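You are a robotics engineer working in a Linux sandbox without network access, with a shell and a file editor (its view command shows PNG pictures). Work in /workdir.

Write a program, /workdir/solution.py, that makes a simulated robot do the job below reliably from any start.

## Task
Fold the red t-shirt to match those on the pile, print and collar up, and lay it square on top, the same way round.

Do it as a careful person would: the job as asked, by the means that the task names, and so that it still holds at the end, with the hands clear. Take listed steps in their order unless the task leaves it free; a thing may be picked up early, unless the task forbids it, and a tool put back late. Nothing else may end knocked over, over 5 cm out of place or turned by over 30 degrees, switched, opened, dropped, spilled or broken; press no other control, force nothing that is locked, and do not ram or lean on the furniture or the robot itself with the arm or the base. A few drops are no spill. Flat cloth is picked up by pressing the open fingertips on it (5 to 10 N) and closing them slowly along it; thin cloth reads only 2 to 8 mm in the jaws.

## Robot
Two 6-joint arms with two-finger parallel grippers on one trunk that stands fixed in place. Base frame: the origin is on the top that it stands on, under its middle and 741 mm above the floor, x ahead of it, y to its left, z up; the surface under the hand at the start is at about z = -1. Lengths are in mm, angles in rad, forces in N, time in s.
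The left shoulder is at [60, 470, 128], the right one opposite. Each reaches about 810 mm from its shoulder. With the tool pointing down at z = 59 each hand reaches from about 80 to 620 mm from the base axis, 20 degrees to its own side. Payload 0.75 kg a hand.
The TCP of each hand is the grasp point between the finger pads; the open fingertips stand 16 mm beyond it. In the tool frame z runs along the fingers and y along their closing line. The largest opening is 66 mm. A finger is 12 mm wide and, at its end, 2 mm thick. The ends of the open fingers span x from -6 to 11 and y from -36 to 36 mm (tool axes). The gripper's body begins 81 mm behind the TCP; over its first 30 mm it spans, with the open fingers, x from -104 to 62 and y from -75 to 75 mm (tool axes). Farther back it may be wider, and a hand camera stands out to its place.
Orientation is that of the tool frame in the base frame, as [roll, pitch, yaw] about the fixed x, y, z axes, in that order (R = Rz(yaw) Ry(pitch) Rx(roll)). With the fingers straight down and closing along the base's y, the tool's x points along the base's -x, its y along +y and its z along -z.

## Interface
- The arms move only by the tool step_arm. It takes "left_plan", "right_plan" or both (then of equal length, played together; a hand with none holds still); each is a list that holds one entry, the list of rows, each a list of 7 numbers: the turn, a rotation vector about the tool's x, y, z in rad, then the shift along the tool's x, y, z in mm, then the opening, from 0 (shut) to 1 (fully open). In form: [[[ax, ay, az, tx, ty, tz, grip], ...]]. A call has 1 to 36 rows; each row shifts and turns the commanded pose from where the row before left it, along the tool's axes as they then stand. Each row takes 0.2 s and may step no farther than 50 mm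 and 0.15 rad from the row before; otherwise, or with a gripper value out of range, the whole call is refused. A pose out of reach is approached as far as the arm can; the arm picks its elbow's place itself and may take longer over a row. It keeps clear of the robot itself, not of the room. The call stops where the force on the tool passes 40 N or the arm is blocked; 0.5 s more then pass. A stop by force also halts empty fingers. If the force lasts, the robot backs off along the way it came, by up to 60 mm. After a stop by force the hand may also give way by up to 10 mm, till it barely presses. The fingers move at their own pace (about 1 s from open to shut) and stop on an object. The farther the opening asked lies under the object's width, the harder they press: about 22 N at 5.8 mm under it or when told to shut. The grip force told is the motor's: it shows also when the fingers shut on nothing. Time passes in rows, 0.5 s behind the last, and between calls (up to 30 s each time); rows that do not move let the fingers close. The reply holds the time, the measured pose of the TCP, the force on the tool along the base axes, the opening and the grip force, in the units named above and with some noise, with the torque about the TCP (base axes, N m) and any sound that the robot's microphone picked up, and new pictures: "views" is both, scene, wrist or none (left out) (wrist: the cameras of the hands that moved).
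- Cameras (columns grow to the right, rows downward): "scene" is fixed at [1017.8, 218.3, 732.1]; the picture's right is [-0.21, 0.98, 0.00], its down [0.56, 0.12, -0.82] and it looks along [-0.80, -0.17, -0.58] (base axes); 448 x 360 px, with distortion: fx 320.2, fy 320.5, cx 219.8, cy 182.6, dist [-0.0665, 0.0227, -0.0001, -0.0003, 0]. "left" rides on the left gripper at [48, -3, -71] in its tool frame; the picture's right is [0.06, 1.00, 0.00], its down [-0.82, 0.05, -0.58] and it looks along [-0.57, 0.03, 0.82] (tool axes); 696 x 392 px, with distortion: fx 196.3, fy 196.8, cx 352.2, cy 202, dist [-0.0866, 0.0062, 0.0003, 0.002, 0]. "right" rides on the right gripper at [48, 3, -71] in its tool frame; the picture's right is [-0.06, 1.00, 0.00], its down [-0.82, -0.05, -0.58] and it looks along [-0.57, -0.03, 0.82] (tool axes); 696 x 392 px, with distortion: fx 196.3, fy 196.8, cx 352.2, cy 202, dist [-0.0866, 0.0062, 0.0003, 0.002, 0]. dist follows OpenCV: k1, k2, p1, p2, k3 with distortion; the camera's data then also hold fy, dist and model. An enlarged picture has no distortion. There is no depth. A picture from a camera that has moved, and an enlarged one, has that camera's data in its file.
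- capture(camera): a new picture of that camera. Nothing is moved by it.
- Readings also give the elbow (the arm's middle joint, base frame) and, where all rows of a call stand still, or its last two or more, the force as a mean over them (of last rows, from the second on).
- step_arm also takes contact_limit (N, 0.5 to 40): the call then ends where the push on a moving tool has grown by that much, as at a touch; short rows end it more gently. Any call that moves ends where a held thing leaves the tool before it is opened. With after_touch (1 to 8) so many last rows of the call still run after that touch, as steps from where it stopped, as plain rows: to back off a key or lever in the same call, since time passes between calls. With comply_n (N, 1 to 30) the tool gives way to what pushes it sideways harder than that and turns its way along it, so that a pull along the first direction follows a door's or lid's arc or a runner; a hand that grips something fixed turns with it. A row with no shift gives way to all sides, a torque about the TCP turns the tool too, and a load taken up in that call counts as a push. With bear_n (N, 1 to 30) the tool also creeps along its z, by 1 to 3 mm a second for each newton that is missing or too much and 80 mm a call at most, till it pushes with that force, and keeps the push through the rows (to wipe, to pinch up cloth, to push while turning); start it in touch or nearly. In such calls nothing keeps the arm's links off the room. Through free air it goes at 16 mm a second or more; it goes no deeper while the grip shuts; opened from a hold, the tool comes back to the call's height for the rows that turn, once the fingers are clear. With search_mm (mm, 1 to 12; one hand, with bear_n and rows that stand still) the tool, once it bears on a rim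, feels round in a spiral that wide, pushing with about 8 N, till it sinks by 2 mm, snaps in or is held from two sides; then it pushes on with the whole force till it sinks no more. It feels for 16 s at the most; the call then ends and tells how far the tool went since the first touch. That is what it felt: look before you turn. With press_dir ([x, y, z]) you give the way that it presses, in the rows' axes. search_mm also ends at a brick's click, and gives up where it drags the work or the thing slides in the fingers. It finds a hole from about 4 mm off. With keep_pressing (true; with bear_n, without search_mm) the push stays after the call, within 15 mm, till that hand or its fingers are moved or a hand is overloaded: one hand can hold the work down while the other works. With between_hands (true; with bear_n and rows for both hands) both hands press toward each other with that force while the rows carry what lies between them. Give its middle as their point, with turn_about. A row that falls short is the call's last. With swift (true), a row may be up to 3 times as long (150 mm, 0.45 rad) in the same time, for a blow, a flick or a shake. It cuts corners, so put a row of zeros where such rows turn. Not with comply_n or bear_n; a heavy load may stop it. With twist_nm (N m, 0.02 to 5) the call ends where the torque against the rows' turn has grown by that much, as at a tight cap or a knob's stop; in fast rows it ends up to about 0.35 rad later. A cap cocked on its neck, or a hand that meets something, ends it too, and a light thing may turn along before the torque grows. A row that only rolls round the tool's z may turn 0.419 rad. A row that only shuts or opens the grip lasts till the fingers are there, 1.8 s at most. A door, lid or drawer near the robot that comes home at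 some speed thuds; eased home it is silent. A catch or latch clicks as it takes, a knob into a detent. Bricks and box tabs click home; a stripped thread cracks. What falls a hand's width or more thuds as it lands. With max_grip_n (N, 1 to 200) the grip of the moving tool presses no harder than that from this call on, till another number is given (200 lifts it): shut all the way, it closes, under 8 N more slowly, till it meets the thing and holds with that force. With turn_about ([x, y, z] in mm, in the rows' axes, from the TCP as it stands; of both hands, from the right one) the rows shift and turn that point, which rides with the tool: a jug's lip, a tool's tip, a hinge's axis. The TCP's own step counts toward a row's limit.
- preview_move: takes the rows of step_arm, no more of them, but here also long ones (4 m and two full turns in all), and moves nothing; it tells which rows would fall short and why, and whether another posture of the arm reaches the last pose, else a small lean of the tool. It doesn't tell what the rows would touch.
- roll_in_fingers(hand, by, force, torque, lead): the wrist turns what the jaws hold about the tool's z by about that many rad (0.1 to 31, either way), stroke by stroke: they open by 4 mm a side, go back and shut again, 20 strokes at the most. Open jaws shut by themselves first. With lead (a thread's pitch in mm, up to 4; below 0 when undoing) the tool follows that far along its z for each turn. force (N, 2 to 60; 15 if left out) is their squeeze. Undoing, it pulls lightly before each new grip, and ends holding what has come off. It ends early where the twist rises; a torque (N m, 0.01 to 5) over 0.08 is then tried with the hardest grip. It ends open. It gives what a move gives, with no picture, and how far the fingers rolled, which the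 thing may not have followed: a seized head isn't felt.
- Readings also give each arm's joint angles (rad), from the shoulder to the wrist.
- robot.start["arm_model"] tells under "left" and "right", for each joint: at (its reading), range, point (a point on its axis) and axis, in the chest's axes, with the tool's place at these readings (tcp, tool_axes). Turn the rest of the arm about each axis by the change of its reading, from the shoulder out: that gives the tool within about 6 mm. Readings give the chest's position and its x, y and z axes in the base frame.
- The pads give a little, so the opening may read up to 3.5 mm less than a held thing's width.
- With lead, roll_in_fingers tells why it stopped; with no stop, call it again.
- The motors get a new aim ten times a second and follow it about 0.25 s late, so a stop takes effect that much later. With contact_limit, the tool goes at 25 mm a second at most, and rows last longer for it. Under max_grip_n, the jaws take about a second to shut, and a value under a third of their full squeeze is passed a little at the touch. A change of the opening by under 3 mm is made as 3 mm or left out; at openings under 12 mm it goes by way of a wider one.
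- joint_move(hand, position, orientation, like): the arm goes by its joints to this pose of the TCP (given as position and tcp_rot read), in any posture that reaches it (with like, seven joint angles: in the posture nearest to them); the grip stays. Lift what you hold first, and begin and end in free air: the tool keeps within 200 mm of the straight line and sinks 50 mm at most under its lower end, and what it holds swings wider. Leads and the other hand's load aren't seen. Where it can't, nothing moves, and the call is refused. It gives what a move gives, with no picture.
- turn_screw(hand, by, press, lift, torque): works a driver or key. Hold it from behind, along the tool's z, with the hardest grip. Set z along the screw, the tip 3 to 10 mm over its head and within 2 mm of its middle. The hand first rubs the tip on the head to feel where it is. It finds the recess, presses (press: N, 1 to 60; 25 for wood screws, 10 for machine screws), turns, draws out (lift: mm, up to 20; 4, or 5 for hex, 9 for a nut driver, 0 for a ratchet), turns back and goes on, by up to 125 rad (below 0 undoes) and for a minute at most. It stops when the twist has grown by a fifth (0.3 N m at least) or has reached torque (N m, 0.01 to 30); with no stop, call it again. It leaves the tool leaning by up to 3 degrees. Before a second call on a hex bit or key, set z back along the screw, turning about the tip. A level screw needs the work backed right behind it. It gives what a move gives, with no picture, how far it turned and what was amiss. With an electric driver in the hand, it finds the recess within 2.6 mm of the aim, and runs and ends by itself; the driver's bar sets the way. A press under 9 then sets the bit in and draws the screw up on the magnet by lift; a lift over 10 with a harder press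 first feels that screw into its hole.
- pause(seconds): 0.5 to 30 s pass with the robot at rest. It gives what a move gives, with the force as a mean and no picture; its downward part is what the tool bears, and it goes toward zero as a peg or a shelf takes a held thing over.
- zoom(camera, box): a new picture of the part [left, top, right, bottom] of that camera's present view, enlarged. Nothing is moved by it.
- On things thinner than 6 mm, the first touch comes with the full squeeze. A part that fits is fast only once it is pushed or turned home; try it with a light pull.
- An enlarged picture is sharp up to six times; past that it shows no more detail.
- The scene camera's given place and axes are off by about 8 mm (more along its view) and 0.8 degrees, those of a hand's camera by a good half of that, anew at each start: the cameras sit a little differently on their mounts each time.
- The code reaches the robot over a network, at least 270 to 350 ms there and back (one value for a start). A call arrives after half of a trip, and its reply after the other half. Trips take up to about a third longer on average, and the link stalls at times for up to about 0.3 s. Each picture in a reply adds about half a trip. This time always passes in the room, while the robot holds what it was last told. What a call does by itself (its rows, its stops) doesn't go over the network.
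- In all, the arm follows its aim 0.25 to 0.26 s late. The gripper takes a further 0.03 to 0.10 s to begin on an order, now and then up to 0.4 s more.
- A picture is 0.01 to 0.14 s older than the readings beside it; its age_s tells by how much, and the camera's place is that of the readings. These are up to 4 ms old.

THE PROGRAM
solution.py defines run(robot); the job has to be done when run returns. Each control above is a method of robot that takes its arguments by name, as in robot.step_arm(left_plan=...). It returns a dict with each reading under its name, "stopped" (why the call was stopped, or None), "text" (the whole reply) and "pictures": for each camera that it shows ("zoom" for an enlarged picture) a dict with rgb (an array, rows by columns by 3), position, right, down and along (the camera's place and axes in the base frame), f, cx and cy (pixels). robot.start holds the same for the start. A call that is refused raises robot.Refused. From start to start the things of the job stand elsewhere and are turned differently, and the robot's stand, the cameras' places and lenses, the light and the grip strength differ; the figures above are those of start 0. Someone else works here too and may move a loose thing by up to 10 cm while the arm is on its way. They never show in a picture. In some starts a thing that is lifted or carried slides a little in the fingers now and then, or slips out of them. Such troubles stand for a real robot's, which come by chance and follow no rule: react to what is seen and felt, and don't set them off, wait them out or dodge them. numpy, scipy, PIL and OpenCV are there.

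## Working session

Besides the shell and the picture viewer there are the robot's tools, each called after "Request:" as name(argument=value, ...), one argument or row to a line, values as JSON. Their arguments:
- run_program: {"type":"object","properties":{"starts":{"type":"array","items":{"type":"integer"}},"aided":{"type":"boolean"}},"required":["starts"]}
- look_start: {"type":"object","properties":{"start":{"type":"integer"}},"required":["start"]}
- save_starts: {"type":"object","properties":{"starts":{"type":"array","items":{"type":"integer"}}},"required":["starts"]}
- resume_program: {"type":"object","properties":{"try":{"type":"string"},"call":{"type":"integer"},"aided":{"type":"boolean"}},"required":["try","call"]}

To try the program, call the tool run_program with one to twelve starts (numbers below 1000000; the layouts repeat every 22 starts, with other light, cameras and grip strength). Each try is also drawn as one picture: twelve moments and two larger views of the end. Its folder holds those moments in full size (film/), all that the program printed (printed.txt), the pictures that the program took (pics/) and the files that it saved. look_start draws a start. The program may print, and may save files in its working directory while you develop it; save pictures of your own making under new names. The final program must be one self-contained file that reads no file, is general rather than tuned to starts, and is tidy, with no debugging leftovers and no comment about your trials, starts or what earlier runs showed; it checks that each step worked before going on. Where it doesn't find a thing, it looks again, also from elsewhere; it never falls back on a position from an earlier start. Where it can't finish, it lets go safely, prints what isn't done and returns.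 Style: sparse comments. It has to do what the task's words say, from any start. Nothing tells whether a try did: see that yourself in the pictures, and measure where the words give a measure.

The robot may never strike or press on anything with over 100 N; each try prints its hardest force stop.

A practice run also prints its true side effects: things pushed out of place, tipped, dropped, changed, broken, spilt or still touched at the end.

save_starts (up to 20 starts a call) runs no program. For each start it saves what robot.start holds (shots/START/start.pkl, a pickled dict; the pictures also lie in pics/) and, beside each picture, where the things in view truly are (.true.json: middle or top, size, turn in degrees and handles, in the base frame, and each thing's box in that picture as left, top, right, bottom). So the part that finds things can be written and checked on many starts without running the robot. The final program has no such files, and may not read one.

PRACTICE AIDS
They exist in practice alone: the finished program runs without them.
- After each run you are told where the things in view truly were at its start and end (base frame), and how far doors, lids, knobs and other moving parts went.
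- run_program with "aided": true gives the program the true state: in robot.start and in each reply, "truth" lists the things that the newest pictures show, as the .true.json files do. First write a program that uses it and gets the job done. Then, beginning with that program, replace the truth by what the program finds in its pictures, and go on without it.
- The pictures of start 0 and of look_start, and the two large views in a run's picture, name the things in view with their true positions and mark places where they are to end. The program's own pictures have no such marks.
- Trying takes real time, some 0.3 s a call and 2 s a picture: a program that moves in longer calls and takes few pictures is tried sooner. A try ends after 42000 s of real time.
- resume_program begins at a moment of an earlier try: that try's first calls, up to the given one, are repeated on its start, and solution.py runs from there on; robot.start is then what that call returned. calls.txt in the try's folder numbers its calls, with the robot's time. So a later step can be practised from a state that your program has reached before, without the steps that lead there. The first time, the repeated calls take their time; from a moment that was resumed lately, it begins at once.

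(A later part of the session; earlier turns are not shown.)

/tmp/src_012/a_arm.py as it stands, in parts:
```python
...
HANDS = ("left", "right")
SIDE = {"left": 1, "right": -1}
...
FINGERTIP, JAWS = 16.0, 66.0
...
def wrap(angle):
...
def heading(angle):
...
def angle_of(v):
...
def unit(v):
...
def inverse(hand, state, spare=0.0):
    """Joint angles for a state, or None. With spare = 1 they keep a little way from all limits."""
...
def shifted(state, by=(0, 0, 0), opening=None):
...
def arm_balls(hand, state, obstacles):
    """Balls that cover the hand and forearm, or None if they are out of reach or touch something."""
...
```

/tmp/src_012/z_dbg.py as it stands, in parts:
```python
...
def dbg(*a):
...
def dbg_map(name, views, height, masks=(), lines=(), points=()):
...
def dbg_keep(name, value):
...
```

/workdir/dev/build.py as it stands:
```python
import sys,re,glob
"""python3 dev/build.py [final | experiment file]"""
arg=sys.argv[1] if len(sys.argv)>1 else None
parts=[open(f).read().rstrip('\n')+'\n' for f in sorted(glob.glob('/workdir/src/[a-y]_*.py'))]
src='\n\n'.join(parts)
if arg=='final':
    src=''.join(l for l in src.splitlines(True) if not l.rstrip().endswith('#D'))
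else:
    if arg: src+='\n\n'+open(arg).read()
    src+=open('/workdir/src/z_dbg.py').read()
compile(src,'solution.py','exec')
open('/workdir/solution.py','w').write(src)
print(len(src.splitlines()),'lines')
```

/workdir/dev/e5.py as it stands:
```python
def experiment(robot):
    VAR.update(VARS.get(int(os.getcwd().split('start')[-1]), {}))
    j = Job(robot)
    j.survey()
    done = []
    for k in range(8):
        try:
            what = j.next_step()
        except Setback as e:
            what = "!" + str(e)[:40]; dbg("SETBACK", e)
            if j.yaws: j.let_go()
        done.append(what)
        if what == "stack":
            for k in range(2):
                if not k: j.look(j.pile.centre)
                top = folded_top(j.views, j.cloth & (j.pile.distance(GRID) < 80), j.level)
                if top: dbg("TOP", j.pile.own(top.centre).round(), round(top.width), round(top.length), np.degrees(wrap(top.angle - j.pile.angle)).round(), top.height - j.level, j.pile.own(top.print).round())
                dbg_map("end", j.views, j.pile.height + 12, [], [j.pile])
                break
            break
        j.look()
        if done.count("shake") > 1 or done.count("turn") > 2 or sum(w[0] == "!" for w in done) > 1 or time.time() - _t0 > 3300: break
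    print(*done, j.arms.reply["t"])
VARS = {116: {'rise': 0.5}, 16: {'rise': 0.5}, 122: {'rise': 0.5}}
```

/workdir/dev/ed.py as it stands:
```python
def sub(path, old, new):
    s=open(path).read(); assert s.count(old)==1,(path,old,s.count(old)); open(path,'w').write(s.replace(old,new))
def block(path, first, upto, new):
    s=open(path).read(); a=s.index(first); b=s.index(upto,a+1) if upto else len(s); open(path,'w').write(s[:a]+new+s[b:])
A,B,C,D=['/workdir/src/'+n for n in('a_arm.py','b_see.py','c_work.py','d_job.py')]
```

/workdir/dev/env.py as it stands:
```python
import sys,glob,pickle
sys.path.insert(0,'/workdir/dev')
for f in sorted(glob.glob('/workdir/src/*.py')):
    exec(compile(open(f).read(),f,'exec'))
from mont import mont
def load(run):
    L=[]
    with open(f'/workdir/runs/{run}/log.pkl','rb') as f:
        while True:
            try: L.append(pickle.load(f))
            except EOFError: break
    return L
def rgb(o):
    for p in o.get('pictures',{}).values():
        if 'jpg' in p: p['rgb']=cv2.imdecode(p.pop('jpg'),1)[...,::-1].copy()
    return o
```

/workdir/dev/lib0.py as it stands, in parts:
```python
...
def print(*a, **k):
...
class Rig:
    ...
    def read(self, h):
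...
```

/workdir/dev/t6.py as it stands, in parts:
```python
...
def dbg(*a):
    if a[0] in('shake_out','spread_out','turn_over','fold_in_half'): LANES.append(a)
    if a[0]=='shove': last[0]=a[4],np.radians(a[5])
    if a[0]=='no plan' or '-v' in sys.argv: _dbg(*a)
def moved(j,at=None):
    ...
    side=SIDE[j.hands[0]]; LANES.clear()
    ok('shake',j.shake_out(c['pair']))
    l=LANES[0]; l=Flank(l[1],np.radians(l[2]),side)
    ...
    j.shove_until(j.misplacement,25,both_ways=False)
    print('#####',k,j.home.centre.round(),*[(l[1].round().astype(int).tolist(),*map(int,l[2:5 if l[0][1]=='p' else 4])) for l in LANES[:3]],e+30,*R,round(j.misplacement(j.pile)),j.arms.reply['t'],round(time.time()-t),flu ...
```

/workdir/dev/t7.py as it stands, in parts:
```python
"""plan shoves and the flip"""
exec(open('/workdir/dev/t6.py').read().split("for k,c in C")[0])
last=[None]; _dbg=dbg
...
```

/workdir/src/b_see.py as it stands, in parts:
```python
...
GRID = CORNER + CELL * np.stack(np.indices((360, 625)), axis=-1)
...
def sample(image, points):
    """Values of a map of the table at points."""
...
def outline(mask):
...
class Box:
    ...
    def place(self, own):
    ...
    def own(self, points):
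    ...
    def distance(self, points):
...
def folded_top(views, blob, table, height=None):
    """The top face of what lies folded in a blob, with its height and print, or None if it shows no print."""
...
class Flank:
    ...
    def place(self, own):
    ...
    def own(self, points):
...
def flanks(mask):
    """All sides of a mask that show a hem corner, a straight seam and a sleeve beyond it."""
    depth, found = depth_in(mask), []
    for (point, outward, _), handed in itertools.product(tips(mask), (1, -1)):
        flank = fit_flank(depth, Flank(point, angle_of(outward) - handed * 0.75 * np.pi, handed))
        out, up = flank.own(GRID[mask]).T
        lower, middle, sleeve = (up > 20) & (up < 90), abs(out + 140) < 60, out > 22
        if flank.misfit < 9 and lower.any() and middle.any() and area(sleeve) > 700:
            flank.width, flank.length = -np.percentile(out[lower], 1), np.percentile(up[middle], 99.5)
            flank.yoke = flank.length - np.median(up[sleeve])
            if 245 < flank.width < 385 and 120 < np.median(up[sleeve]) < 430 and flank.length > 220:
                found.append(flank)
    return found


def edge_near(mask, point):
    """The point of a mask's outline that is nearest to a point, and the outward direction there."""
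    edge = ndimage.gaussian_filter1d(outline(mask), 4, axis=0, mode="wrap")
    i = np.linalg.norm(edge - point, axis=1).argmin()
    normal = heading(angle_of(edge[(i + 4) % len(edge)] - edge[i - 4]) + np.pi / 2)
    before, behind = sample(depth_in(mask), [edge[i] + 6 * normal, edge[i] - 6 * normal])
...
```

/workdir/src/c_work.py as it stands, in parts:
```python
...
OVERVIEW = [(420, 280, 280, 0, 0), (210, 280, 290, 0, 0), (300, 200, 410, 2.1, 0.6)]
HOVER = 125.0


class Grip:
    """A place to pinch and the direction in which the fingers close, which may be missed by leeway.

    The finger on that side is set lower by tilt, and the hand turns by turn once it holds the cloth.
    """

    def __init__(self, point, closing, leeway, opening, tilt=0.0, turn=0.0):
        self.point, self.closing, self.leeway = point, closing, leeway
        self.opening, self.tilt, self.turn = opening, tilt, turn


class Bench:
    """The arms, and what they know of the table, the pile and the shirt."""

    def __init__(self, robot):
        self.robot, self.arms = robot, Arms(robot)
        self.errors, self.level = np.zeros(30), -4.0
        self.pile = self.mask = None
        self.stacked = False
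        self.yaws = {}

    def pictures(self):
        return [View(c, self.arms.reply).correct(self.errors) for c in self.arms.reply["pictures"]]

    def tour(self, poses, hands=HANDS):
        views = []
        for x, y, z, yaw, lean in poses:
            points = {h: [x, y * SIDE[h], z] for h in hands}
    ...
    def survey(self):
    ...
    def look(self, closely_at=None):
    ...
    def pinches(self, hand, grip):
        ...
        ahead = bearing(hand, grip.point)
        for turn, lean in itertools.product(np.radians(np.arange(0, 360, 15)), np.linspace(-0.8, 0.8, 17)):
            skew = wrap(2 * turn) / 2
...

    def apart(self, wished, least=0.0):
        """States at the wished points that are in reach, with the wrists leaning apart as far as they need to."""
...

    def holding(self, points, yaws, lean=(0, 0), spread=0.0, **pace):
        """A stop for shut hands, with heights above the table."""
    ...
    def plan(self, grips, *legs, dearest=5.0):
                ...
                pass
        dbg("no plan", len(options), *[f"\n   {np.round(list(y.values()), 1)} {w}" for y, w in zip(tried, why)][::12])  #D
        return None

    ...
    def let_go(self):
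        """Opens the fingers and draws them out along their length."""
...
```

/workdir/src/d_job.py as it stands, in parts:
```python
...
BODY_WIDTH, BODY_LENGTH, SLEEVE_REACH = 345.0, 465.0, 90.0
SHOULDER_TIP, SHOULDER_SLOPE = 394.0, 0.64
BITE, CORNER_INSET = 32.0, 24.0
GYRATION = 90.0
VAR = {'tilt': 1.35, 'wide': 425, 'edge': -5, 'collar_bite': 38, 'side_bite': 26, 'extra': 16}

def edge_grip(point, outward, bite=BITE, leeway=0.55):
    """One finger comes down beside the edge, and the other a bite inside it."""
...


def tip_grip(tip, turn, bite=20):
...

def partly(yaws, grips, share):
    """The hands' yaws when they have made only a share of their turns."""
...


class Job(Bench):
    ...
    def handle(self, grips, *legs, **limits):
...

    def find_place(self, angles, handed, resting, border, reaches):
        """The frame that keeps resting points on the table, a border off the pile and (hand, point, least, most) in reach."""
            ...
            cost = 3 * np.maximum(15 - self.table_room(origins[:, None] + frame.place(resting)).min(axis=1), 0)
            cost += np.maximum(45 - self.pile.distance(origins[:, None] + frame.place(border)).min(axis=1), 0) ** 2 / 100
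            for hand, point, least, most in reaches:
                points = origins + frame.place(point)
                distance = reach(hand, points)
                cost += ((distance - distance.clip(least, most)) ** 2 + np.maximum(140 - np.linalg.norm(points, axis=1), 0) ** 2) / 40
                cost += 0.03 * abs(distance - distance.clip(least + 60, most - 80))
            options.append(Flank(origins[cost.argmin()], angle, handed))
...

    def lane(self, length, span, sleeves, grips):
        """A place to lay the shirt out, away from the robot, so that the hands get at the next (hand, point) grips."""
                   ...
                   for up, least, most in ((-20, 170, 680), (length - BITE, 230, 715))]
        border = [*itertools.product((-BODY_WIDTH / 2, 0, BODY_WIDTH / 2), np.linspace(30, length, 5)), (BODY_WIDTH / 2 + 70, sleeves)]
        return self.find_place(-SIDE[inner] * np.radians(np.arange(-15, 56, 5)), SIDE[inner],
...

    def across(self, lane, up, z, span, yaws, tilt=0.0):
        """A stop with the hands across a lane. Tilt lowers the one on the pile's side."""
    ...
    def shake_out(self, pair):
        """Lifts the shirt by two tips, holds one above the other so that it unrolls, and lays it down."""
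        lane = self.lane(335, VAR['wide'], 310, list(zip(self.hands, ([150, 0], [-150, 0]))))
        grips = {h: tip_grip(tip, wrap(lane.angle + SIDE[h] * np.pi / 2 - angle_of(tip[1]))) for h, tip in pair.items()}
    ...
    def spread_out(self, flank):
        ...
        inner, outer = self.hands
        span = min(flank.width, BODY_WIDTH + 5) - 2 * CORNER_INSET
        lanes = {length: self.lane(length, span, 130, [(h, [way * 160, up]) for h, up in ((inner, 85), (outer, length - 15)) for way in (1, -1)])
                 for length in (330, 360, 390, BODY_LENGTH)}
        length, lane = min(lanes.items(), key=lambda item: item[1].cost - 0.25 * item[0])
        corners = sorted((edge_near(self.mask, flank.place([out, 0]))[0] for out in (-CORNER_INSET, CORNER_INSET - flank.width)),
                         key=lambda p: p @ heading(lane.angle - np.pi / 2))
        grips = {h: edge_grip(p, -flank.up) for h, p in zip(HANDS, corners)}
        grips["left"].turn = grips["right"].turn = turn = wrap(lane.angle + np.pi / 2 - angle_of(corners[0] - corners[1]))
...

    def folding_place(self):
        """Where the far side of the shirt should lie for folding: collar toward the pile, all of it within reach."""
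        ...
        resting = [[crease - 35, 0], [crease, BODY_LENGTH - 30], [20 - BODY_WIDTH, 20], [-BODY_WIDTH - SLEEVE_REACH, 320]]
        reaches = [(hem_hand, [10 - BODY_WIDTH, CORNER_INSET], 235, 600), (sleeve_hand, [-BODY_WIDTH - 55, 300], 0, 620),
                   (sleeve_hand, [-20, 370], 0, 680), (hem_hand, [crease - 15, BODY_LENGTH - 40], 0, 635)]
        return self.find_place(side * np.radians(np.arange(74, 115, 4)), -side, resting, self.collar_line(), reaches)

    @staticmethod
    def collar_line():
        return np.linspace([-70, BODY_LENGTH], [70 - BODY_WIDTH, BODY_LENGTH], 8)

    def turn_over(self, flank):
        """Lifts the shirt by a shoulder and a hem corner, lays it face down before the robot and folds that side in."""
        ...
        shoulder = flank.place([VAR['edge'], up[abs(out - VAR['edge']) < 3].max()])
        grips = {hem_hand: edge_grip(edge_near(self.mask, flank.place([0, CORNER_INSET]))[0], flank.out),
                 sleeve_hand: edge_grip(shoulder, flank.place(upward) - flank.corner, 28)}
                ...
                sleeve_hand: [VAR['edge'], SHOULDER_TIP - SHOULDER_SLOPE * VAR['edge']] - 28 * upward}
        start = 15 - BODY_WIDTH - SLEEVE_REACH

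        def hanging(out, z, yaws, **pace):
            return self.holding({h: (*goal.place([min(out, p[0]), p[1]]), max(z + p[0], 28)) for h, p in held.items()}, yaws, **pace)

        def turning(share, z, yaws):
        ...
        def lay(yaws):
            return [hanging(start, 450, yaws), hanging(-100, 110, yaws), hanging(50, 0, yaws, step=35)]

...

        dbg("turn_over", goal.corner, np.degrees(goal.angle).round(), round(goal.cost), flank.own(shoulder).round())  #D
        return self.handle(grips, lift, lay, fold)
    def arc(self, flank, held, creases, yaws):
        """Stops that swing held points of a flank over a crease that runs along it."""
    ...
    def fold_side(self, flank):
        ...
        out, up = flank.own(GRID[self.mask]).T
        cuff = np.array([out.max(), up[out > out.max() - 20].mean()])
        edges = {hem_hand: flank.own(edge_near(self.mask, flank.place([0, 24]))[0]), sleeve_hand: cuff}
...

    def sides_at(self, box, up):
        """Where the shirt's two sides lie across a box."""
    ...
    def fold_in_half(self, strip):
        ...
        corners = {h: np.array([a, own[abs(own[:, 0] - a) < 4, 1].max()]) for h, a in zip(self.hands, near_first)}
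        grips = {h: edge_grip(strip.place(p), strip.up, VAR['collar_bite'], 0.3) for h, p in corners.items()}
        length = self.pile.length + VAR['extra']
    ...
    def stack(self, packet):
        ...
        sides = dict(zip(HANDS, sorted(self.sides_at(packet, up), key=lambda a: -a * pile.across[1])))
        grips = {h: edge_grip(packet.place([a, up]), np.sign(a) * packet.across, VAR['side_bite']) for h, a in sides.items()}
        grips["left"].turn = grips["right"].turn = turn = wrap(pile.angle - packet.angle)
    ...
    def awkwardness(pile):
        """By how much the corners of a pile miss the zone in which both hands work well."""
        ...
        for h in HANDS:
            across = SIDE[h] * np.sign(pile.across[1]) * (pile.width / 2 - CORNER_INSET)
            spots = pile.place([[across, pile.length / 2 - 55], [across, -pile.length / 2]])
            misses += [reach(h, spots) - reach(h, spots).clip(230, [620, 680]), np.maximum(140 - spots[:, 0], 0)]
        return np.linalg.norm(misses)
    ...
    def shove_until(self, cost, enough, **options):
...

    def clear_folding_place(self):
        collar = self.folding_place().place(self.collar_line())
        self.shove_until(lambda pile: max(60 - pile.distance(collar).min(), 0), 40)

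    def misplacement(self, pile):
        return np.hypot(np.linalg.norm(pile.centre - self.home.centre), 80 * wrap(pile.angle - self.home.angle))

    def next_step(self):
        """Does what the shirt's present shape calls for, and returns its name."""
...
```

```bash
cd /workdir && cat > /tmp/e.py <<'E'
exec(open('/workdir/dev/ed.py').read())
sub(B,"""            if 245 < flank.width < 385 and 120 < np.median(up[sleeve]) < 430 and flank.length > 220:""",
"""            hem = abs(sample(depth, flank.place(np.linspace([-20, 0], [25 - flank.width, 0], 20))))
            if 245 < flank.width < 375 and hem.max() < 20 and 120 < np.median(up[sleeve]) < 430 and flank.length > 220:""")
sub(D,"""            cost += np.maximum(45 - self.pile.distance(origins[:, None] + frame.place(border)).min(axis=1), 0) ** 2 / 100
""","""            if len(border):
                cost += np.maximum(45 - self.pile.distance(origins[:, None] + frame.place(border)).min(axis=1), 0) ** 2 / 100
""")
sub(D,"""                cost += ((distance - distance.clip(least, most)) ** 2 + np.maximum(140 - np.linalg.norm(points, axis=1), 0) ** 2) / 40
""","""                cramped = np.maximum(np.maximum(160 - np.linalg.norm(points, axis=1), 120 - points[:, 0]), 0)
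                cost += ((distance - distance.clip(least, most)) ** 2 + cramped ** 2) / 40
""")
sub(D,"    def folding_place(self):","    def folding_place(self, border=COLLAR_LINE):")
sub(D,"resting, self.collar_line(), reaches)","resting, border, reaches)")
block(D,"    @staticmethod\n    def collar_line","    def turn_over","")
sub(D,"BITE, CORNER_INSET =","COLLAR_LINE = np.linspace([-70, BODY_LENGTH], [70 - BODY_WIDTH, BODY_LENGTH], 8)\nBITE, CORNER_INSET =")
block(D,"    def clear_folding_place","    def misplacement",'''    def clear_folding_place(self):
        best = self.folding_place(border=())
        if self.folding_place().cost > best.cost + 12:
            self.shove_until(lambda pile: max(65 - pile.distance(best.place(COLLAR_LINE)).min(), 0), 35)

''')
sub(D,"clip(230, [620, 680])","clip(230, [650, 720])")
sub('/workdir/dev/t6.py',"    ok('shake'","    j.clear_folding_place(); ok('shake'")
E
python3 /tmp/e.py && (python3 dev/t6.py 110 111 113 114 116 117 119 121 2>&1 | cut -c1-250 > /tmp/o1 & python3 dev/t6.py 122 123 128 129 14 16 5 61 2>&1 | cut -c1-250 > /tmp/o2; wait; cat /tmp/o1 /tmp/o2)
```

```text
no plan 202
##### 110 [289. 250.] ([210, -52], -20, 1) ([210, 8], -40, 330, 47) ([615, -352], 102, 12) 250 SHAKE-FAILS spread turnUP turnDOWN side half stack 0 105.1 9
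no plan 501
no plan 0
no plan 0
no plan 0
##### 111 [ 267. -225.] ([338, -68], 20, 2) ([262, -98], 55, 330, 49) ([262, -98], 55, 330, 49) 240 SHAKE-FAILS SPREAD-FAILS turnUP TURNDOWN-FAILS side half stack 0 69.8 12
##### 113 [394. 347.] ([218, 8], -20, 0) ([218, 15], -40, 330, 37) ([608, -322], 106, 10) 260 shake spread turnUP turnDOWN side half push stack push 1 147.3 11
no plan 0
##### 114 [318. 112.] ([210, -22], -20, 0) ([180, 8], -45, 330, 125) ([608, -322], 106, 11) 260 push SHAKE-FAILS spread turnUP turnDOWN side half push stack 150 127.1 13
no plan 4575 
   [-1.3 -2.3] the right hand cannot reach [ 190. -408.  412.] 
   [ 1.9 -2. ] the right hand cannot reach [ 190. -408.  412.] 
   [-1. -2.] the right hand cannot reach [ 190. -408.  412.] 
   [-1.3  0.3] the right hand cannot reach [ 190. -408.  412.]
##### 116 [192. 261.] ([210, -8], -20, 0) ([142, 0], -25, 330, 127) ([600, -315], 106, 11) 260 shake spread TURNUP-FAILS turnDOWN side half push stack push push 13 134.1 14
no plan 3226
no plan 0
##### 117 [355. 222.] ([255, -82], -20, 3) ([202, 8], -40, 330, 71) ([615, -352], 102, 12) 235 SHAKE-FAILS spread turnUP TURNDOWN-FAILS side half stack 0 85.9 8
no plan 0
no plan 0
##### 119 [ 212. -262.] ([285, -142], 20, 0) ([218, -15], 40, 330, 37) ([218, -15], 40, 330, 37) 260 shake SPREAD-FAILS turnUP turnDOWN side half push push stack push 15 144.0 15
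##### 121 [322. 454.] ([218, 8], -20, 0) ([210, 8], -40, 330, 38) ([608, -322], 106, 10) 260 shake spread turnUP turnDOWN side half push stack push 2 155.2 11
##### 122 [352. 446.] ([218, 8], -20, 0) ([218, 15], -40, 330, 37) ([608, -322], 106, 11) 260 shake spread turnUP turnDOWN side half push stack push 1 152.3 12
##### 123 [ 199. -198.] ([270, -98], 20, 0) ([218, -15], 40, 330, 37) ([615, 322], -106, 11) 215 shake spread turnUP turnDOWN side half push stack push 1 141.4 11
no plan 613
##### 128 [295. 276.] ([210, -30], -20, 0) ([195, 8], -40, 330, 51) ([608, -322], 106, 11) 260 SHAKE-FAILS spread turnUP turnDOWN side half push stack push 8 126.1 11
##### 129 [276. 197.] ([218, -98], -20, 5) ([180, 0], -50, 330, 158) ([615, -382], 98, 16) 205 shake spread turnUP turnDOWN side half stack 0 125.8 9
no plan 2974 
   [-1.3 -2.3] the right hand cannot reach [ 167. -385.  410.] 
   [ 2.1 -2.3] the right hand cannot reach [ 167. -385.  410.] 
   [ 1.6 -2.3] the right hand cannot reach [ 167. -385.  410.] 
   [ 2.1 -2.6] the right hand cannot reach [ 167. -385.  410.]
no plan 399 
   [-0.8 -0.3] the right hand cannot reach [ 167. -385.  410.] 
   [-0.8 -0. ] the right hand cannot reach [ 167. -385.  410.] 
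   [-0.8  0.2] the right hand cannot reach [ 167. -385.  410.] 
   [-0.8 -4. ] the right hand cannot reach [ 167. -385.  410.]
##### 14 [225. 198.] ([172, -22], -10, 3) ([128, -15], -15, 330, 157) ([578, -292], 106, 23) 260 push shake spread TURNUP-FAILS TURNDOWN-FAILS side half push push push stack push 24 137.0 18
##### 16 [351. 289.] ([210, -8], -20, 0) ([195, 8], -40, 330, 52) ([608, -322], 106, 11) 235 shake spread turnUP turnDOWN side half push stack push 1 148.4 10
##### 5 [261. 221.] ([225, -68], -20, 3) ([180, 8], -45, 330, 125) ([608, -322], 106, 12) 230 shake spread turnUP turnDOWN side half stack 0 131.0 9
no plan 6866 
   [-1.3 -2.3] the right hand cannot reach [ 175. -393.  415.] 
   [ 1.9 -2. ] the right hand cannot reach [ 175. -393.  415.] 
   [-1. -2.] the right hand cannot reach [ 175. -393.  415.] 
   [-1.6  0.6] the right hand cannot reach [ 175. -393.  415.]
no plan 269 
   [-0.8 -0.3] the right hand cannot reach [ 175. -393.  415.] 
   [-0.8 -0. ] the right hand cannot reach [ 175. -393.  415.] 
   [-0.8  0.2] the right hand cannot reach [ 175. -393.  415.] 
   [-0.8 -4. ] the right hand cannot reach [ 175. -393.  415.]
##### 61 [334. 327.] ([218, 8], -20, 0) ([165, 15], -30, 330, 87) ([585, -300], 106, 17) 250 shake spread TURNUP-FAILS TURNDOWN-FAILS side half push stack push 1 112.1 16
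```

```bash
cd /workdir && cat > /tmp/e.py <<'E'
exec(open('/workdir/dev/ed.py').read())
sub(D,"np.linspace(30, length, 5))","np.linspace(sleeves < length / 2 and 70 or -40, length, 5))")
block(D,"    def lane(self","    def across(",'''    def lane(self, length, span, border, grips):
        """A place to lay the shirt out, away from the robot, so that the hands get at the next (hand, point) grips."""
        inner, outer = self.hands
        reaches = [(h, [way * span / 2, up], least, most) for h, way in ((inner, 1), (outer, -1))
                   for up, least, most in ((-20, 190, 680), (length - BITE, 230, 725))]
        resting = [[-60, 0], [60, 0], [-BODY_WIDTH / 2, length], [30, length - 30]]
        return self.find_place(-SIDE[inner] * np.radians(np.arange(-5, 56, 5)), SIDE[inner], resting,
                               [*border, [0, 0], [0, length / 2]], reaches + [(h, p, 245, 640) for h, p in grips])

''')
sub(D,"lane = self.lane(335, VAR['wide'], 310, list(zip(self.hands, ([150, 0], [-150, 0]))))",
"lane = self.lane(335, VAR['wide'], np.linspace([175, -40], [240, 310], 5), zip(self.hands, ([150, 0], [-150, 0])))")
sub(D,"""        lanes = {length: self.lane(length, span, 130, [(h, [way * 160, up]) for h, up in ((inner, 85), (outer, length - 15)) for way in (1, -1)])
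""","""        lanes = {length: self.lane(length, span, [[140, 60], [210, 140], [160, 240], [160, length]],
                                   [(h, [way * 160, up]) for h, up in ((inner, 85), (outer, length - 15)) for way in (1, -1)])
""")
sub(D,"""        start = 15 - BODY_WIDTH - SLEEVE_REACH

        def hanging(out, z, yaws, **pace):
            return self.holding({h: (*goal.place([min(out, p[0]), p[1]]), max(z + p[0], 28)) for h, p in held.items()}, yaws, **pace)
""","""        nearest = {hem_hand: -BODY_WIDTH, sleeve_hand: 15 - BODY_WIDTH - SLEEVE_REACH}

        def hanging(out, z, yaws, **pace):
            return self.holding({h: (*goal.place([np.clip(out, nearest[h], p[0]), p[1]]), max(z + p[0], 28))
                                 for h, p in held.items()}, yaws, **pace)
""")
sub(D,"[hanging(start, 450, yaws), hanging(-100","[hanging(-450, 450, yaws), hanging(-BODY_WIDTH, BODY_WIDTH + 15, yaws), hanging(-100")
sub(D,"lambda pile: max(65 - pile.distance(best.place(COLLAR_LINE)).min(), 0), 35)","""lambda pile: max(65 - pile.distance(best.place(COLLAR_LINE)).min(), 0) + 0.2 * self.awkwardness(pile), 35)""")
sub('/workdir/dev/t6.py',"if a[0]=='no plan' or","if a[0]=='no plan' and len(a)>2 or")
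E
python3 /tmp/e.py && cat > dev/all6.sh <<'E'
cd /workdir; python3 dev/t6.py 110 111 113 114 116 117 119 121 2>&1 | cut -c1-250 > /tmp/o1 & python3 dev/t6.py 122 123 128 129 14 16 5 61 2>&1 | cut -c1-250 > /tmp/o2; wait; cat /tmp/o1 /tmp/o2
E
sh dev/all6.sh
```

```text
##### 110 [289. 250.] ([232, -68], -25, 4) ([225, 8], -40, 330, 21) ([615, -352], 102, 12) 250 SHAKE-FAILS spread turnUP turnDOWN side half stack 0 104.9 7
##### 111 [ 267. -225.] ([225, 90], 25, 6) ([225, -8], 40, 330, 23) ([615, 360], -102, 13) 240 SHAKE-FAILS spread turnUP turnDOWN side half stack 0 105.1 7
##### 113 [394. 347.] ([232, 22], -25, 0) ([225, 8], -40, 330, 21) ([608, -322], 106, 10) 260 shake spread turnUP turnDOWN side half push stack push 1 148.2 9
##### 114 [318. 112.] ([225, -60], -25, 3) ([225, 8], -40, 330, 21) ([608, -322], 106, 11) 255 push SHAKE-FAILS spread turnUP turnDOWN side half stack push 1 129.5 10
##### 116 [192. 261.] ([195, -75], -15, 6) ([225, 8], -40, 330, 21) ([600, -315], 106, 11) 260 shake spread turnUP turnDOWN side half push stack push push 13 154.5 11
##### 117 [355. 222.] ([210, -98], -20, 7) ([225, 8], -40, 330, 21) ([615, -352], 102, 12) 235 SHAKE-FAILS spread turnUP TURNDOWN-FAILS side half stack 0 85.9 7
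##### 119 [ 212. -262.] ([322, -135], 25, 1) ([225, -8], 40, 330, 21) ([608, 322], -106, 11) 260 shake spread turnUP turnDOWN side half push push stack push 15 160.1 10
##### 121 [322. 454.] ([232, 52], -25, 0) ([225, 8], -40, 330, 21) ([608, -322], 106, 10) 260 shake spread turnUP turnDOWN side half push stack push 2 155.6 10
##### 122 [352. 446.] ([232, 52], -25, 0) ([225, 8], -40, 330, 21) ([608, -322], 106, 11) 260 shake spread turnUP turnDOWN side half push stack push 1 151.9 10
##### 123 [ 199. -198.] ([300, -90], 25, 1) ([225, -8], 40, 330, 21) ([615, 322], -106, 11) 215 shake spread turnUP turnDOWN side half push stack push 1 142.0 9
##### 128 [295. 276.] ([248, -52], -25, 2) ([225, 8], -40, 330, 21) ([608, -322], 106, 11) 260 SHAKE-FAILS spread turnUP turnDOWN side half push stack push 8 125.7 9
##### 129 [276. 197.] ([195, -98], -15, 18) ([225, 8], -40, 330, 21) ([615, -382], 98, 16) 205 shake spread turnUP turnDOWN side half stack 0 132.4 7
no plan 5021 
   [-1.3  0.8] stop 6 ['left hit'] {'left': [70.8, -49.1, 422.3, 0.8, 0.0, -0.8], 'right': [239.2, -364.5, 410.4, -1.3, 0.2, 0.1]} 
   [1.9 0.6] stop 6 ['left hit'] {'left': [70.8, -49.1, 422.3, 0.6, 0.0, -0.8], 'right': [239.2, -364.5, 410.4, 1.9, 0.2, 0.1]} 
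   [-0.8  0.8] stop 6 ['left hit'] {'left': [70.8, -49.1, 422.3, 0.8, 0.0, -0.8], 'right': [239.2, -364.5, 410.4, -0.8, 0.2, 0.1]} 
   [-1.3 -1.8] stop 6 ['left hit'] {'left': [70.8, -49.1, 422.3, -1.8, 0.0, -0.8], 'right': [239.2, -364.5, 410.4, -1.3, 0.2, 0.1]}
no plan 419 
   [-0.8 -0.3] stop 6 ['left hit'] {'left': [70.8, -49.1, 422.3, -0.3, 0.0, -0.8], 'right': [239.2, -364.5, 410.4, -0.8, 0.2, 0.1]} 
   [-0.8 -0. ] stop 6 ['left hit'] {'left': [70.8, -49.1, 422.3, -0.0, 0.0, -0.8], 'right': [239.2, -364.5, 410.4, -0.8, 0.2, 0.1]} 
   [-0.8  0.2] stop 6 ['left hit'] {'left': [70.8, -49.1, 422.3, 0.2, 0.0, -0.8], 'right': [239.2, -364.5, 410.4, -0.8, 0.2, 0.1]} 
   [-0.8 -4. ] stop 6 ['left hit'] {'left': [70.8, -49.1, 422.3, -4.0, 0.0, -0.8], 'right': [239.2, -364.5, 410.4, -0.8, 0.2, 0.1]}
##### 14 [225. 198.] ([158, -45], -5, 7) ([225, 8], -40, 330, 21) ([578, -292], 106, 23) 260 push shake spread TURNUP-FAILS TURNDOWN-FAILS side half push push push stack push 33 140.2 32
##### 16 [351. 289.] ([232, -30], -25, 1) ([225, 8], -40, 330, 21) ([608, -322], 106, 11) 235 shake spread turnUP turnDOWN side half push stack push 1 148.6 9
##### 5 [261. 221.] ([225, -90], -25, 7) ([225, 8], -40, 330, 21) ([608, -322], 106, 12) 230 shake spread turnUP turnDOWN side half stack 0 132.4 7
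no plan 5979 
   [-1.3  0.8] stop 6 ['left hit'] {'left': [78.3, -56.6, 427.1, 0.8, 0.0, -0.8], 'right': [246.7, -372.0, 415.2, -1.3, 0.2, 0.1]} 
   [1.9 0.6] stop 6 ['left hit'] {'left': [78.3, -56.6, 427.1, 0.6, 0.0, -0.8], 'right': [246.7, -372.0, 415.2, 1.9, 0.2, 0.1]} 
   [-0.8  0.8] stop 6 ['left hit'] {'left': [78.3, -56.6, 427.1, 0.8, 0.0, -0.8], 'right': [246.7, -372.0, 415.2, -0.8, 0.2, 0.1]} 
   [-1.3 -1.8] stop 6 ['left hit'] {'left': [78.3, -56.6, 427.1, -1.8, 0.0, -0.8], 'right': [246.7, -372.0, 415.2, -1.3, 0.2, 0.1]}
no plan 556 
   [-0.8 -0.3] stop 6 ['left hit'] {'left': [78.3, -56.6, 427.1, -0.3, 0.0, -0.8], 'right': [246.7, -372.0, 415.2, -0.8, 0.2, 0.1]} 
   [-0.8 -0. ] stop 6 ['left hit'] {'left': [78.3, -56.6, 427.1, -0.0, 0.0, -0.8], 'right': [246.7, -372.0, 415.2, -0.8, 0.2, 0.1]} 
   [-0.8  0.2] stop 6 ['left hit'] {'left': [78.3, -56.6, 427.1, 0.2, 0.0, -0.8], 'right': [246.7, -372.0, 415.2, -0.8, 0.2, 0.1]} 
   [-0.8 -4. ] stop 6 ['left hit'] {'left': [78.3, -56.6, 427.1, -4.0, 0.0, -0.8], 'right': [246.7, -372.0, 415.2, -0.8, 0.2, 0.1]}
##### 61 [334. 327.] ([210, -22], -20, 1) ([225, 8], -40, 330, 21) ([585, -300], 106, 17) 250 shake spread TURNUP-FAILS TURNDOWN-FAILS side half push stack push 1 112.0 29
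```

```bash
cd /workdir && cat > /tmp/e.py <<'E'
exec(open('/workdir/dev/ed.py').read())
sub(D,"np.maximum(160 - np.linalg.norm(points, axis=1), 120 - points[:, 0])","np.maximum(160 - np.linalg.norm(points, axis=1), 90 - points[:, 0])")
sub(D,"[30, length - 30]]","[80, length - 15]]")
sub(D,"(h, p, 245, 640)","(h, p, 245, 680)")
sub(D,"(sleeve_hand, [-BODY_WIDTH - 55, 300], 0, 620),","(sleeve_hand, [-BODY_WIDTH - 25, 370], 0, 620),")
sub(D,"""        nearest = {hem_hand: -BODY_WIDTH, sleeve_hand: 15 - BODY_WIDTH - SLEEVE_REACH}
""","""        run_up = next((d for d in range(75, 0, -5) if np.linalg.norm(goal.place([-BODY_WIDTH - d, held[sleeve_hand][1]])) > 135), 0)
        nearest = {hem_hand: -BODY_WIDTH, sleeve_hand: -BODY_WIDTH - run_up}
""")
sub(D,"round(goal.cost), flank.own","round(goal.cost), run_up, flank.own")
sub('/workdir/dev/t6.py',"l[2:5 if l[0][1]=='p' else 4]","l[2:5 if l[0][1] in 'pu' else 4]")
E
python3 /tmp/e.py && sh dev/all6.sh
```

```text
##### 110 [289. 250.] ([195, -60], -25, 3) ([180, -8], -30, 390, 11) ([615, -330], 106, 9, 75) 235 SHAKE-FAILS spread turnUP turnDOWN side half stack 0 104.7 8
##### 111 [ 267. -225.] ([202, 90], 25, 5) ([180, 22], 25, 390, 10) ([622, 368], -102, 9, 75) 250 SHAKE-FAILS spread turnUP TURNDOWN-FAILS side half stack 0 86.7 6
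##### 113 [394. 347.] ([202, 8], -25, 0) ([172, -15], -25, 390, 7) ([608, -322], 106, 8, 60) 260 shake spread turnUP turnDOWN side half push stack push 1 147.3 10
##### 114 [318. 112.] ([180, -68], -20, 4) ([158, -15], -25, 360, 9) ([608, -322], 106, 8, 60) 255 push SHAKE-FAILS spread turnUP turnDOWN side half stack push 1 130.2 10
##### 116 [192. 261.] ([165, -82], -15, 7) ([135, -22], -15, 360, 11) ([600, -315], 106, 10, 45) 260 shake spread turnUP turnDOWN side half push stack push push 13 156.1 12
##### 117 [355. 222.] ([195, -90], -25, 5) ([172, -30], -25, 390, 15) ([615, -338], 106, 9, 75) 235 SHAKE-FAILS spread turnUP TURNDOWN-FAILS side half stack 0 85.1 8
##### 119 [ 212. -262.] ([322, -135], 25, 1) ([165, 8], 25, 390, 7) ([608, 322], -106, 8, 60) 260 shake spread turnUP turnDOWN side half push push stack push 15 160.2 11
##### 121 [322. 454.] ([202, 8], -25, 0) ([218, 232], -55, 465, 21) ([608, -322], 106, 8, 60) 260 shake spread turnUP TURNDOWN-FAILS side half push stack push 2 138.5 9
##### 122 [352. 446.] ([202, 8], -25, 0) ([218, 232], -55, 465, 21) ([615, -300], 110, 9, 65) 260 shake spread turnUP TURNDOWN-FAILS side half push stack push 1 135.4 11
##### 123 [ 199. -198.] ([300, -90], 25, 1) ([172, 15], 25, 390, 7) ([615, 330], -106, 8, 75) 225 shake spread turnUP TURNDOWN-FAILS side half push stack push 1 123.2 9
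##### 128 [295. 276.] ([218, -60], -25, 3) ([165, -8], -25, 390, 7) ([608, -322], 106, 8, 60) 260 SHAKE-FAILS spread turnUP turnDOWN side half push stack push 8 125.9 9
no plan 1 
   [-0.7 -3.9] stop 6 ['left hit'] {'left': [92.5, -145.1, 424.3, -3.9, 0.1, -1.1], 'right': [282.6, -447.9, 412.4, -0.7, 0.2, 0.0]}
##### 129 [276. 197.] ([172, -98], -20, 18) ([195, -22], -35, 330, 8) ([615, -352], 110, 10, 75) 220 shake spread turnUP TURNDOWN-FAILS side half stack 0 109.0 8
##### 14 [225. 198.] ([142, -45], -10, 6) ([150, -22], -20, 330, 9) ([585, -330], 102, 24, 40) 260 push shake spread turnUP turnDOWN side half push stack push 5 162.3 11
##### 16 [351. 289.] ([202, -30], -25, 1) ([165, -15], -25, 390, 8) ([608, -322], 106, 8, 60) 235 shake spread turnUP turnDOWN side half push stack push 1 148.4 9
##### 5 [261. 221.] ([188, -98], -25, 9) ([172, -22], -30, 360, 9) ([615, -330], 106, 9, 75) 235 shake spread turnUP turnDOWN side half stack 0 132.6 8
##### 61 [334. 327.] ([180, -22], -20, 1) ([158, -15], -20, 360, 6) ([585, -330], 102, 22, 40) 260 shake spread turnUP turnDOWN side half push stack push 1 148.2 10
```

```bash
cd /workdir && cat > /tmp/e.py <<'E'
exec(open('/workdir/dev/ed.py').read())
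block(C,"class Grip:","class Bench",'''class Grip:
    """A pinch round a point. The fingers close along one of the ways, give or take leeway; then the hand turns by turn."""

    tilt = turn = 0.0

    def __init__(self, point, ways, leeway, span):
        self.point, self.ways, self.leeway, self.span = point, ways, leeway, span

    def stance(self, way, skew):
        """Where the middle of the jaws comes down, and their opening."""
        return self.point, self.span / JAWS


class EdgeGrip(Grip):
    """One finger comes down on the point, which is a bite inside an edge, and the other, a little lower, beside the edge."""

    tilt = 0.06

    def __init__(self, point, *ways, bite=BITE, leeway=0.55):
        super().__init__(point, ways, leeway, bite + 12)

    def stance(self, way, skew):
        span = self.span / np.cos(skew)
        return self.point + span / 2 * heading(angle_of(way) + skew), span / JAWS


''')
sub(C,"HOVER = 125.0","HOVER, BITE = 125.0, 29.0")
block(C,"        for turn, lean in itertools.product(np.radians(np.arange(0, 360","    def apart",'''        for (rank, way), turn, lean in itertools.product(enumerate(grip.ways), np.radians(np.arange(0, 360, 15)),
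                                                         np.linspace(-0.8, 0.8, 17)):
            skew = wrap(2 * turn) / 2
            if abs(skew) > grip.leeway:
                continue
            yaw = ahead + wrap(angle_of(way) + np.pi / 2 + turn - ahead)
            middle, opening = grip.stance(way, skew)
            state = np.array([*middle, self.floor, yaw, *lean * heading(yaw) - grip.tilt * heading(angle_of(way) + skew), opening])
            balls = None if inverse(hand, shifted(state, (0, 0, 22)), 1) is None else arm_balls(hand, state, self.arms.obstacles)
            if balls is not None:
                outward = SIDE[hand] * (yaw + grip.turn)
                twist = max(abs(outward + 0.9) - 2.6, 0) + 0.05 * abs(outward - 1.2)
                yield 0.8 * rank + 0.6 * abs(skew) / grip.leeway + 2 * abs(lean) + twist, state, balls

''')
block(D,"def edge_grip(","def partly",'''def tip_grip(tip, turn):
    grip = Grip(tip[0] - 20 * tip[1], [heading(angle_of(tip[1]) + np.pi / 2)], 0.8, 50)
    grip.turn = turn
    return grip


''')
sub(D,"BITE, CORNER_INSET = 32.0, 24.0\n","")
sub(D,"span = min(flank.width, BODY_WIDTH + 5) - 2 * CORNER_INSET","span = min(flank.width, BODY_WIDTH + 5) - 2 * BITE")
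sub(D,"for out in (-CORNER_INSET, CORNER_INSET - flank.width))","for out in (-BITE, BITE - flank.width))")
sub(D,"grips = {h: edge_grip(p, -flank.up) for h, p in zip(HANDS, corners)}",
"grips = {h: EdgeGrip(p + BITE * flank.up, -flank.up, unit(p - q)) for h, p, q in zip(HANDS, corners, corners[::-1])}")
block(D,"        grips = {hem_hand: edge_grip(edge_near","        run_up",'''        slant = flank.place(upward) - flank.corner
        grips = {hem_hand: self.hem_grip(flank), sleeve_hand: EdgeGrip(shoulder - BITE * slant, slant)}
        grips["left"].turn = grips["right"].turn = turn = wrap(goal.angle - flank.angle)
        held = {hem_hand: np.array([-BITE, BITE]),
                sleeve_hand: [VAR['edge'], SHOULDER_TIP - SHOULDER_SLOPE * VAR['edge']] - BITE * upward}
''')
sub(D,"    def turn_over(self",'''    def hem_grip(self, flank):
        return EdgeGrip(edge_near(self.mask, flank.place([0, BITE])) - BITE * flank.out, flank.out, -flank.up)

    def turn_over(self''')
sub(D,"flank.place([out, 0]))[0] for","flank.place([out, 0])) for")
block(B,"def edge_near",None,'''def edge_near(mask, point):
    edge = ndimage.gaussian_filter1d(outline(mask), 4, axis=0, mode="wrap")
    return edge[np.linalg.norm(edge - point, axis=1).argmin()]
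''')
block(D,"        cuff = np.array([out.max()","    def sides_at",'''        cuff = flank.place([out.max() - 38, up[abs(out - out.max() + 25) < 5].mean()])
        grips = {hem_hand: self.hem_grip(flank), sleeve_hand: EdgeGrip(cuff, flank.out, bite=34)}
        held = {h: flank.own(grip.point) for h, grip in grips.items()}
        rungs = np.arange(30, flank.length - 50, 10)
        slope, far = theilslopes([out[abs(up - r) < 5].min() for r in rungs], rungs, method="joint")[:2]
        creases = {h: far + slope * p[1] + self.strip_width for h, p in held.items()}
        held[sleeve_hand][1] += 6
        dbg("fold_side", held, creases)  #D
        return self.handle(grips, lambda yaws: self.arc(flank, held, creases, yaws))

''')
sub(D,"edge_grip(strip.place(p), strip.up, VAR['collar_bite'], 0.3)","EdgeGrip(strip.place(p - [0, VAR['collar_bite']]), strip.up, bite=VAR['collar_bite'], leeway=0.3)")
sub(D,"edge_grip(packet.place([a, up]), np.sign(a) * packet.across, VAR['side_bite'])","EdgeGrip(packet.place([a - np.sign(a) * VAR['side_bite'], up]), np.sign(a) * packet.across, bite=VAR['side_bite'])")
sub(D,"(pile.width / 2 - CORNER_INSET)","(pile.width / 2 - 20)")
open('/workdir/dev/e5.py','w').write('''def experiment(robot):
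    VAR.update(VARS.get(int(os.getcwd().split('start')[-1]), {}))
    j = Job(robot)
    j.survey()
    dbg_keep("floor", (j.floor, vars(j.pile)))
    done = []
    for k in range(10):
        try:
            if not k: j.clear_folding_place()
            what = j.next_step()
        except Setback as e:
            what = "!" + str(e)[:40]; dbg("SETBACK", e)
            if j.yaws: j.let_go()
        done.append(what)
        if what == "stack":
            j.look(j.pile.centre)
            top = folded_top(j.views, j.cloth & (j.pile.distance(GRID) < 80), j.level)
            if top: dbg("TOP", j.pile.own(top.centre).round(), round(top.width), round(top.length), np.degrees(wrap(top.angle - j.pile.angle)).round(), top.height - j.level, j.pile.own(top.print).round())
            dbg_map("end", j.views, j.pile.height + 20, [], [j.pile])
            break
        j.look()
        if max(map(done.count, done)) > 1 + (what == "shake") - (what != "shake") * (what not in done[:-1]) * -1 or time.time() - _t0 > 4000: break
    print(*done, j.arms.reply["t"])
''')
sub('/workdir/dev/e5.py','max(map(done.count, done)) > 1 + (what == "shake") - (what != "shake") * (what not in done[:-1]) * -1','len(done) - len(set(done)) > 1')
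open('/workdir/dev/e5.py','a').write("VARS = {116: {'edge': 25}, 16: {'edge': 25, 'collar_bite': 30}, 123: {'edge': 25}, 113: {'collar_bite': 30, 'side_bite': 20}, 5: {'collar_bite': 46, 'side_bite': 32}, 122: {'edge': -25}}\n")
E
python3 /tmp/e.py && grep -n CORNER_INSET src/*; sh dev/all6.sh | cut -c1-20,100-; python3 dev/build.py dev/e5.py
```

```text
src/d_job.py:159:        reaches = [(hem_hand, [10 - BODY_WIDTH, CORNER_INSET], 235, 600), (sleeve_hand, [-BODY_WIDTH - 25, 370], 0, 620),
Traceback (most rece
  File "/workdir/dev
    j.clear_folding_
    ~~~~~~~~~~~~~~~~
  File "/workdir/src
    best = self.fold
  File "/workdir/src
    reaches = [(hem_25, 370], 0, 620),
                    
NameError: name 'COR
Traceback (most rece
  File "/workdir/dev
    j.clear_folding_
    ~~~~~~~~~~~~~~~~
  File "/workdir/src
    best = self.fold
  File "/workdir/src
    reaches = [(hem_25, 370], 0, 620),
                    
NameError: name 'COR
1375 lines
```

```bash
cd /workdir && sed -i 's/CORNER_INSET/BITE/' src/d_job.py; sh dev/all6.sh | sed -E 's/\(\[[^)]*\)//g'; python3 dev/build.py dev/e5.py
```

```text
##### 110 [289. 250.]    235 SHAKE-FAILS spread turnUP turnDOWN side half stack 0 109.1 9
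##### 111 [ 267. -225.]    240 SHAKE-FAILS spread turnUP turnDOWN side half stack 0 110.5 8
##### 113 [394. 347.]    260 shake spread turnUP turnDOWN side half push stack push 1 154.3 11
##### 114 [318. 112.]    255 push SHAKE-FAILS spread turnUP turnDOWN side half stack push 1 132.5 11
##### 116 [192. 261.]    260 shake spread turnUP turnDOWN side half push stack push push 13 155.5 13
##### 117 [355. 222.]    235 SHAKE-FAILS spread turnUP TURNDOWN-FAILS side half stack 0 84.9 8
##### 119 [ 212. -262.]    260 shake spread turnUP turnDOWN side half push push stack push 15 162.7 12
##### 121 [322. 454.]    260 shake spread turnUP turnDOWN side half push stack push 2 157.0 12
##### 122 [352. 446.]    260 shake spread turnUP turnDOWN side half push stack push 1 154.0 12
##### 123 [ 199. -198.]    225 shake spread turnUP TURNDOWN-FAILS side half push stack push 1 125.6 10
##### 128 [295. 276.]    260 SHAKE-FAILS spread turnUP turnDOWN side half push stack push 7 129.3 10
##### 129 [276. 197.]    205 shake spread turnUP turnDOWN side half stack 0 127.6 8
##### 14 [225. 198.]    180 push shake spread turnUP turnDOWN side HALF-FAILS push stack push push 12 149.8 13
##### 16 [351. 289.]    235 shake spread turnUP turnDOWN side half push stack push 1 153.4 10
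##### 5 [261. 221.]    235 shake spread turnUP turnDOWN side half stack 0 137.4 9
##### 61 [334. 327.]    260 shake spread turnUP turnDOWN side half push stack push 1 148.4 12
1375 lines
```

```bash
cd /workdir && sed -i 's/dbg("no plan", len(options), \*/dbg("no plan", (len(options), [(h, g.point.round().tolist(), len(list(self.pinches(h, g)))) for h, g in grips.items()]), */' src/c_work.py; python3 dev/t6.py 123 14 -v | grep -v "^plan" | cut -c1-260
```

```text
shake_out [300. -90.] 25.0 1
spread_out [172.5  15. ] 25.0 390 7 283
turn_over [615. 330.] -106.0 8 75 [ -5. 323.]
turn_over [615. 330.] -106.0 8 75 [ -5. 325.]
no plan (0, [('left', [560.0, 39.0], 25), ('right', [319.0, -85.0], 0)])
fold_side {'left': array([-29.94411842,  30.17915016]), 'right': array([ 49.99666051, 333.91575751])} {'left': np.float64(-80.31787707274609), 'right': np.float64(-81.22450375032653)}
fold_in_half [385. 154.] 207 468 232.69390651540505 {'right': array([ 84.75795045, 220.03604755]), 'left': array([-86.1471681 , 219.19084693])} 225 5.054062229253759
hem end -8.895513275979596 -8.895513275979596
shove {'right': array([  74.43857273, -186.73238134,    8.61633427,    2.56888774,    0.29415338,   -0.18966757,    1.        ])} 76 29 [ 257. -214.] -16.0
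stack [363.75  78.75] 1.2915436464758039 207.50923951775292 234.2971554743809 -1.5707963267948966 {'left': np.float64(-102.33573556683635), 'right': np.float64(102.91468663725647)}
shove {'right': array([ 357.18480351, -267.90073612,    8.61633427,   -0.27925268,   -0.33644159,    0.09647307,    1.        ])} 64 1 [ 200. -198.] -33.0
##### 123 [ 199. -198.] ([300, -90], 25, 1) ([172, 15], 25, 390, 7) ([615, 330], -106, 8, 75) 225 shake spread turnUP TURNDOWN-FAILS side half push stack push 1 125.6 10
shove {'left': array([165.14284241, 108.62475833,   2.41018045,  -2.11124112,   0.1800811 ,   0.30011797,   1.        ])} 126 22 [308. 322.] 160.0
shake_out [142.5 -30. ] -10.0 5
spread_out [150.   -7.5] -20.0 330 7 286
turn_over [ 397.5 -367.5] 74.0 22 75 [ -5. 264.]
turn_over [ 397.5 -367.5] 74.0 22 75 [ -5. 263.]
fold_side {'right': array([-30.09697198,  29.87894083]), 'left': array([ 50.64924467, 333.51008134])} {'right': np.float64(-78.15254916185586), 'left': np.float64(-78.14258343868295)}
fold_in_half [296. -97.] 208 468 232.67531241050753 {'left': array([-85.45255928, 219.89728557]), 'right': array([ 86.14165267, 220.74248618])} 180 30.91566646635664
no plan (0, [('left', [264.0, 102.0], 90), ('right', [429.0, 55.0], 0)])
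shove {'left': array([327.75010094, 428.9133705 ,   2.41018045,   1.22173048,  -0.11970705,  -0.32889242,   1.        ])} 107 1 [286. 235.] 171.0
stack [304.91896209 -64.34725169] -1.8500490071139892 207.81042309475947 234.81831182831422 -1.448623279155294 {'left': np.float64(102.25589111854707), 'right': np.float64(-103.44882035463819)}
shove {'left': array([380.26935459, 328.62635744,   2.41018045,   1.41371669,  -0.05475206,  -0.34569092,   1.        ])} 78 27 [240. 176.] 148.0
shove {'left': array([339.74511608, 113.67233396,   2.41018045,  -0.55850536,  -0.29681683,   0.18547174,   1.        ])} 27 12 [215. 192.] 148.0
##### 14 [225. 198.] ([142, -30], -10, 5) ([150, -8], -20, 330, 7) ([398, -368], 74, 22, 75) 180 push shake spread turnUP turnDOWN side HALF-FAILS push stack push push 12 149.8 13
```

```bash
cd /workdir && sed -i 's/np.arange(74, 115, 4)/np.arange(86, 115, 4)/; s/\[\[140, 60\], \[210, 140\]/[[170, 25], [210, 140]/' src/d_job.py; sh dev/all6.sh | sed -E 's/\(\[[^)]*\)//g' | grep -v "SHAKE-FAILS spread turnUP turnDOWN side half\|shake spread turnUP turnDOWN side half"; python3 dev/build.py dev/e5.py
```

```text
##### 117 [355. 222.]    235 SHAKE-FAILS spread turnUP TURNDOWN-FAILS side half stack 0 84.7 7
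1375 lines
```

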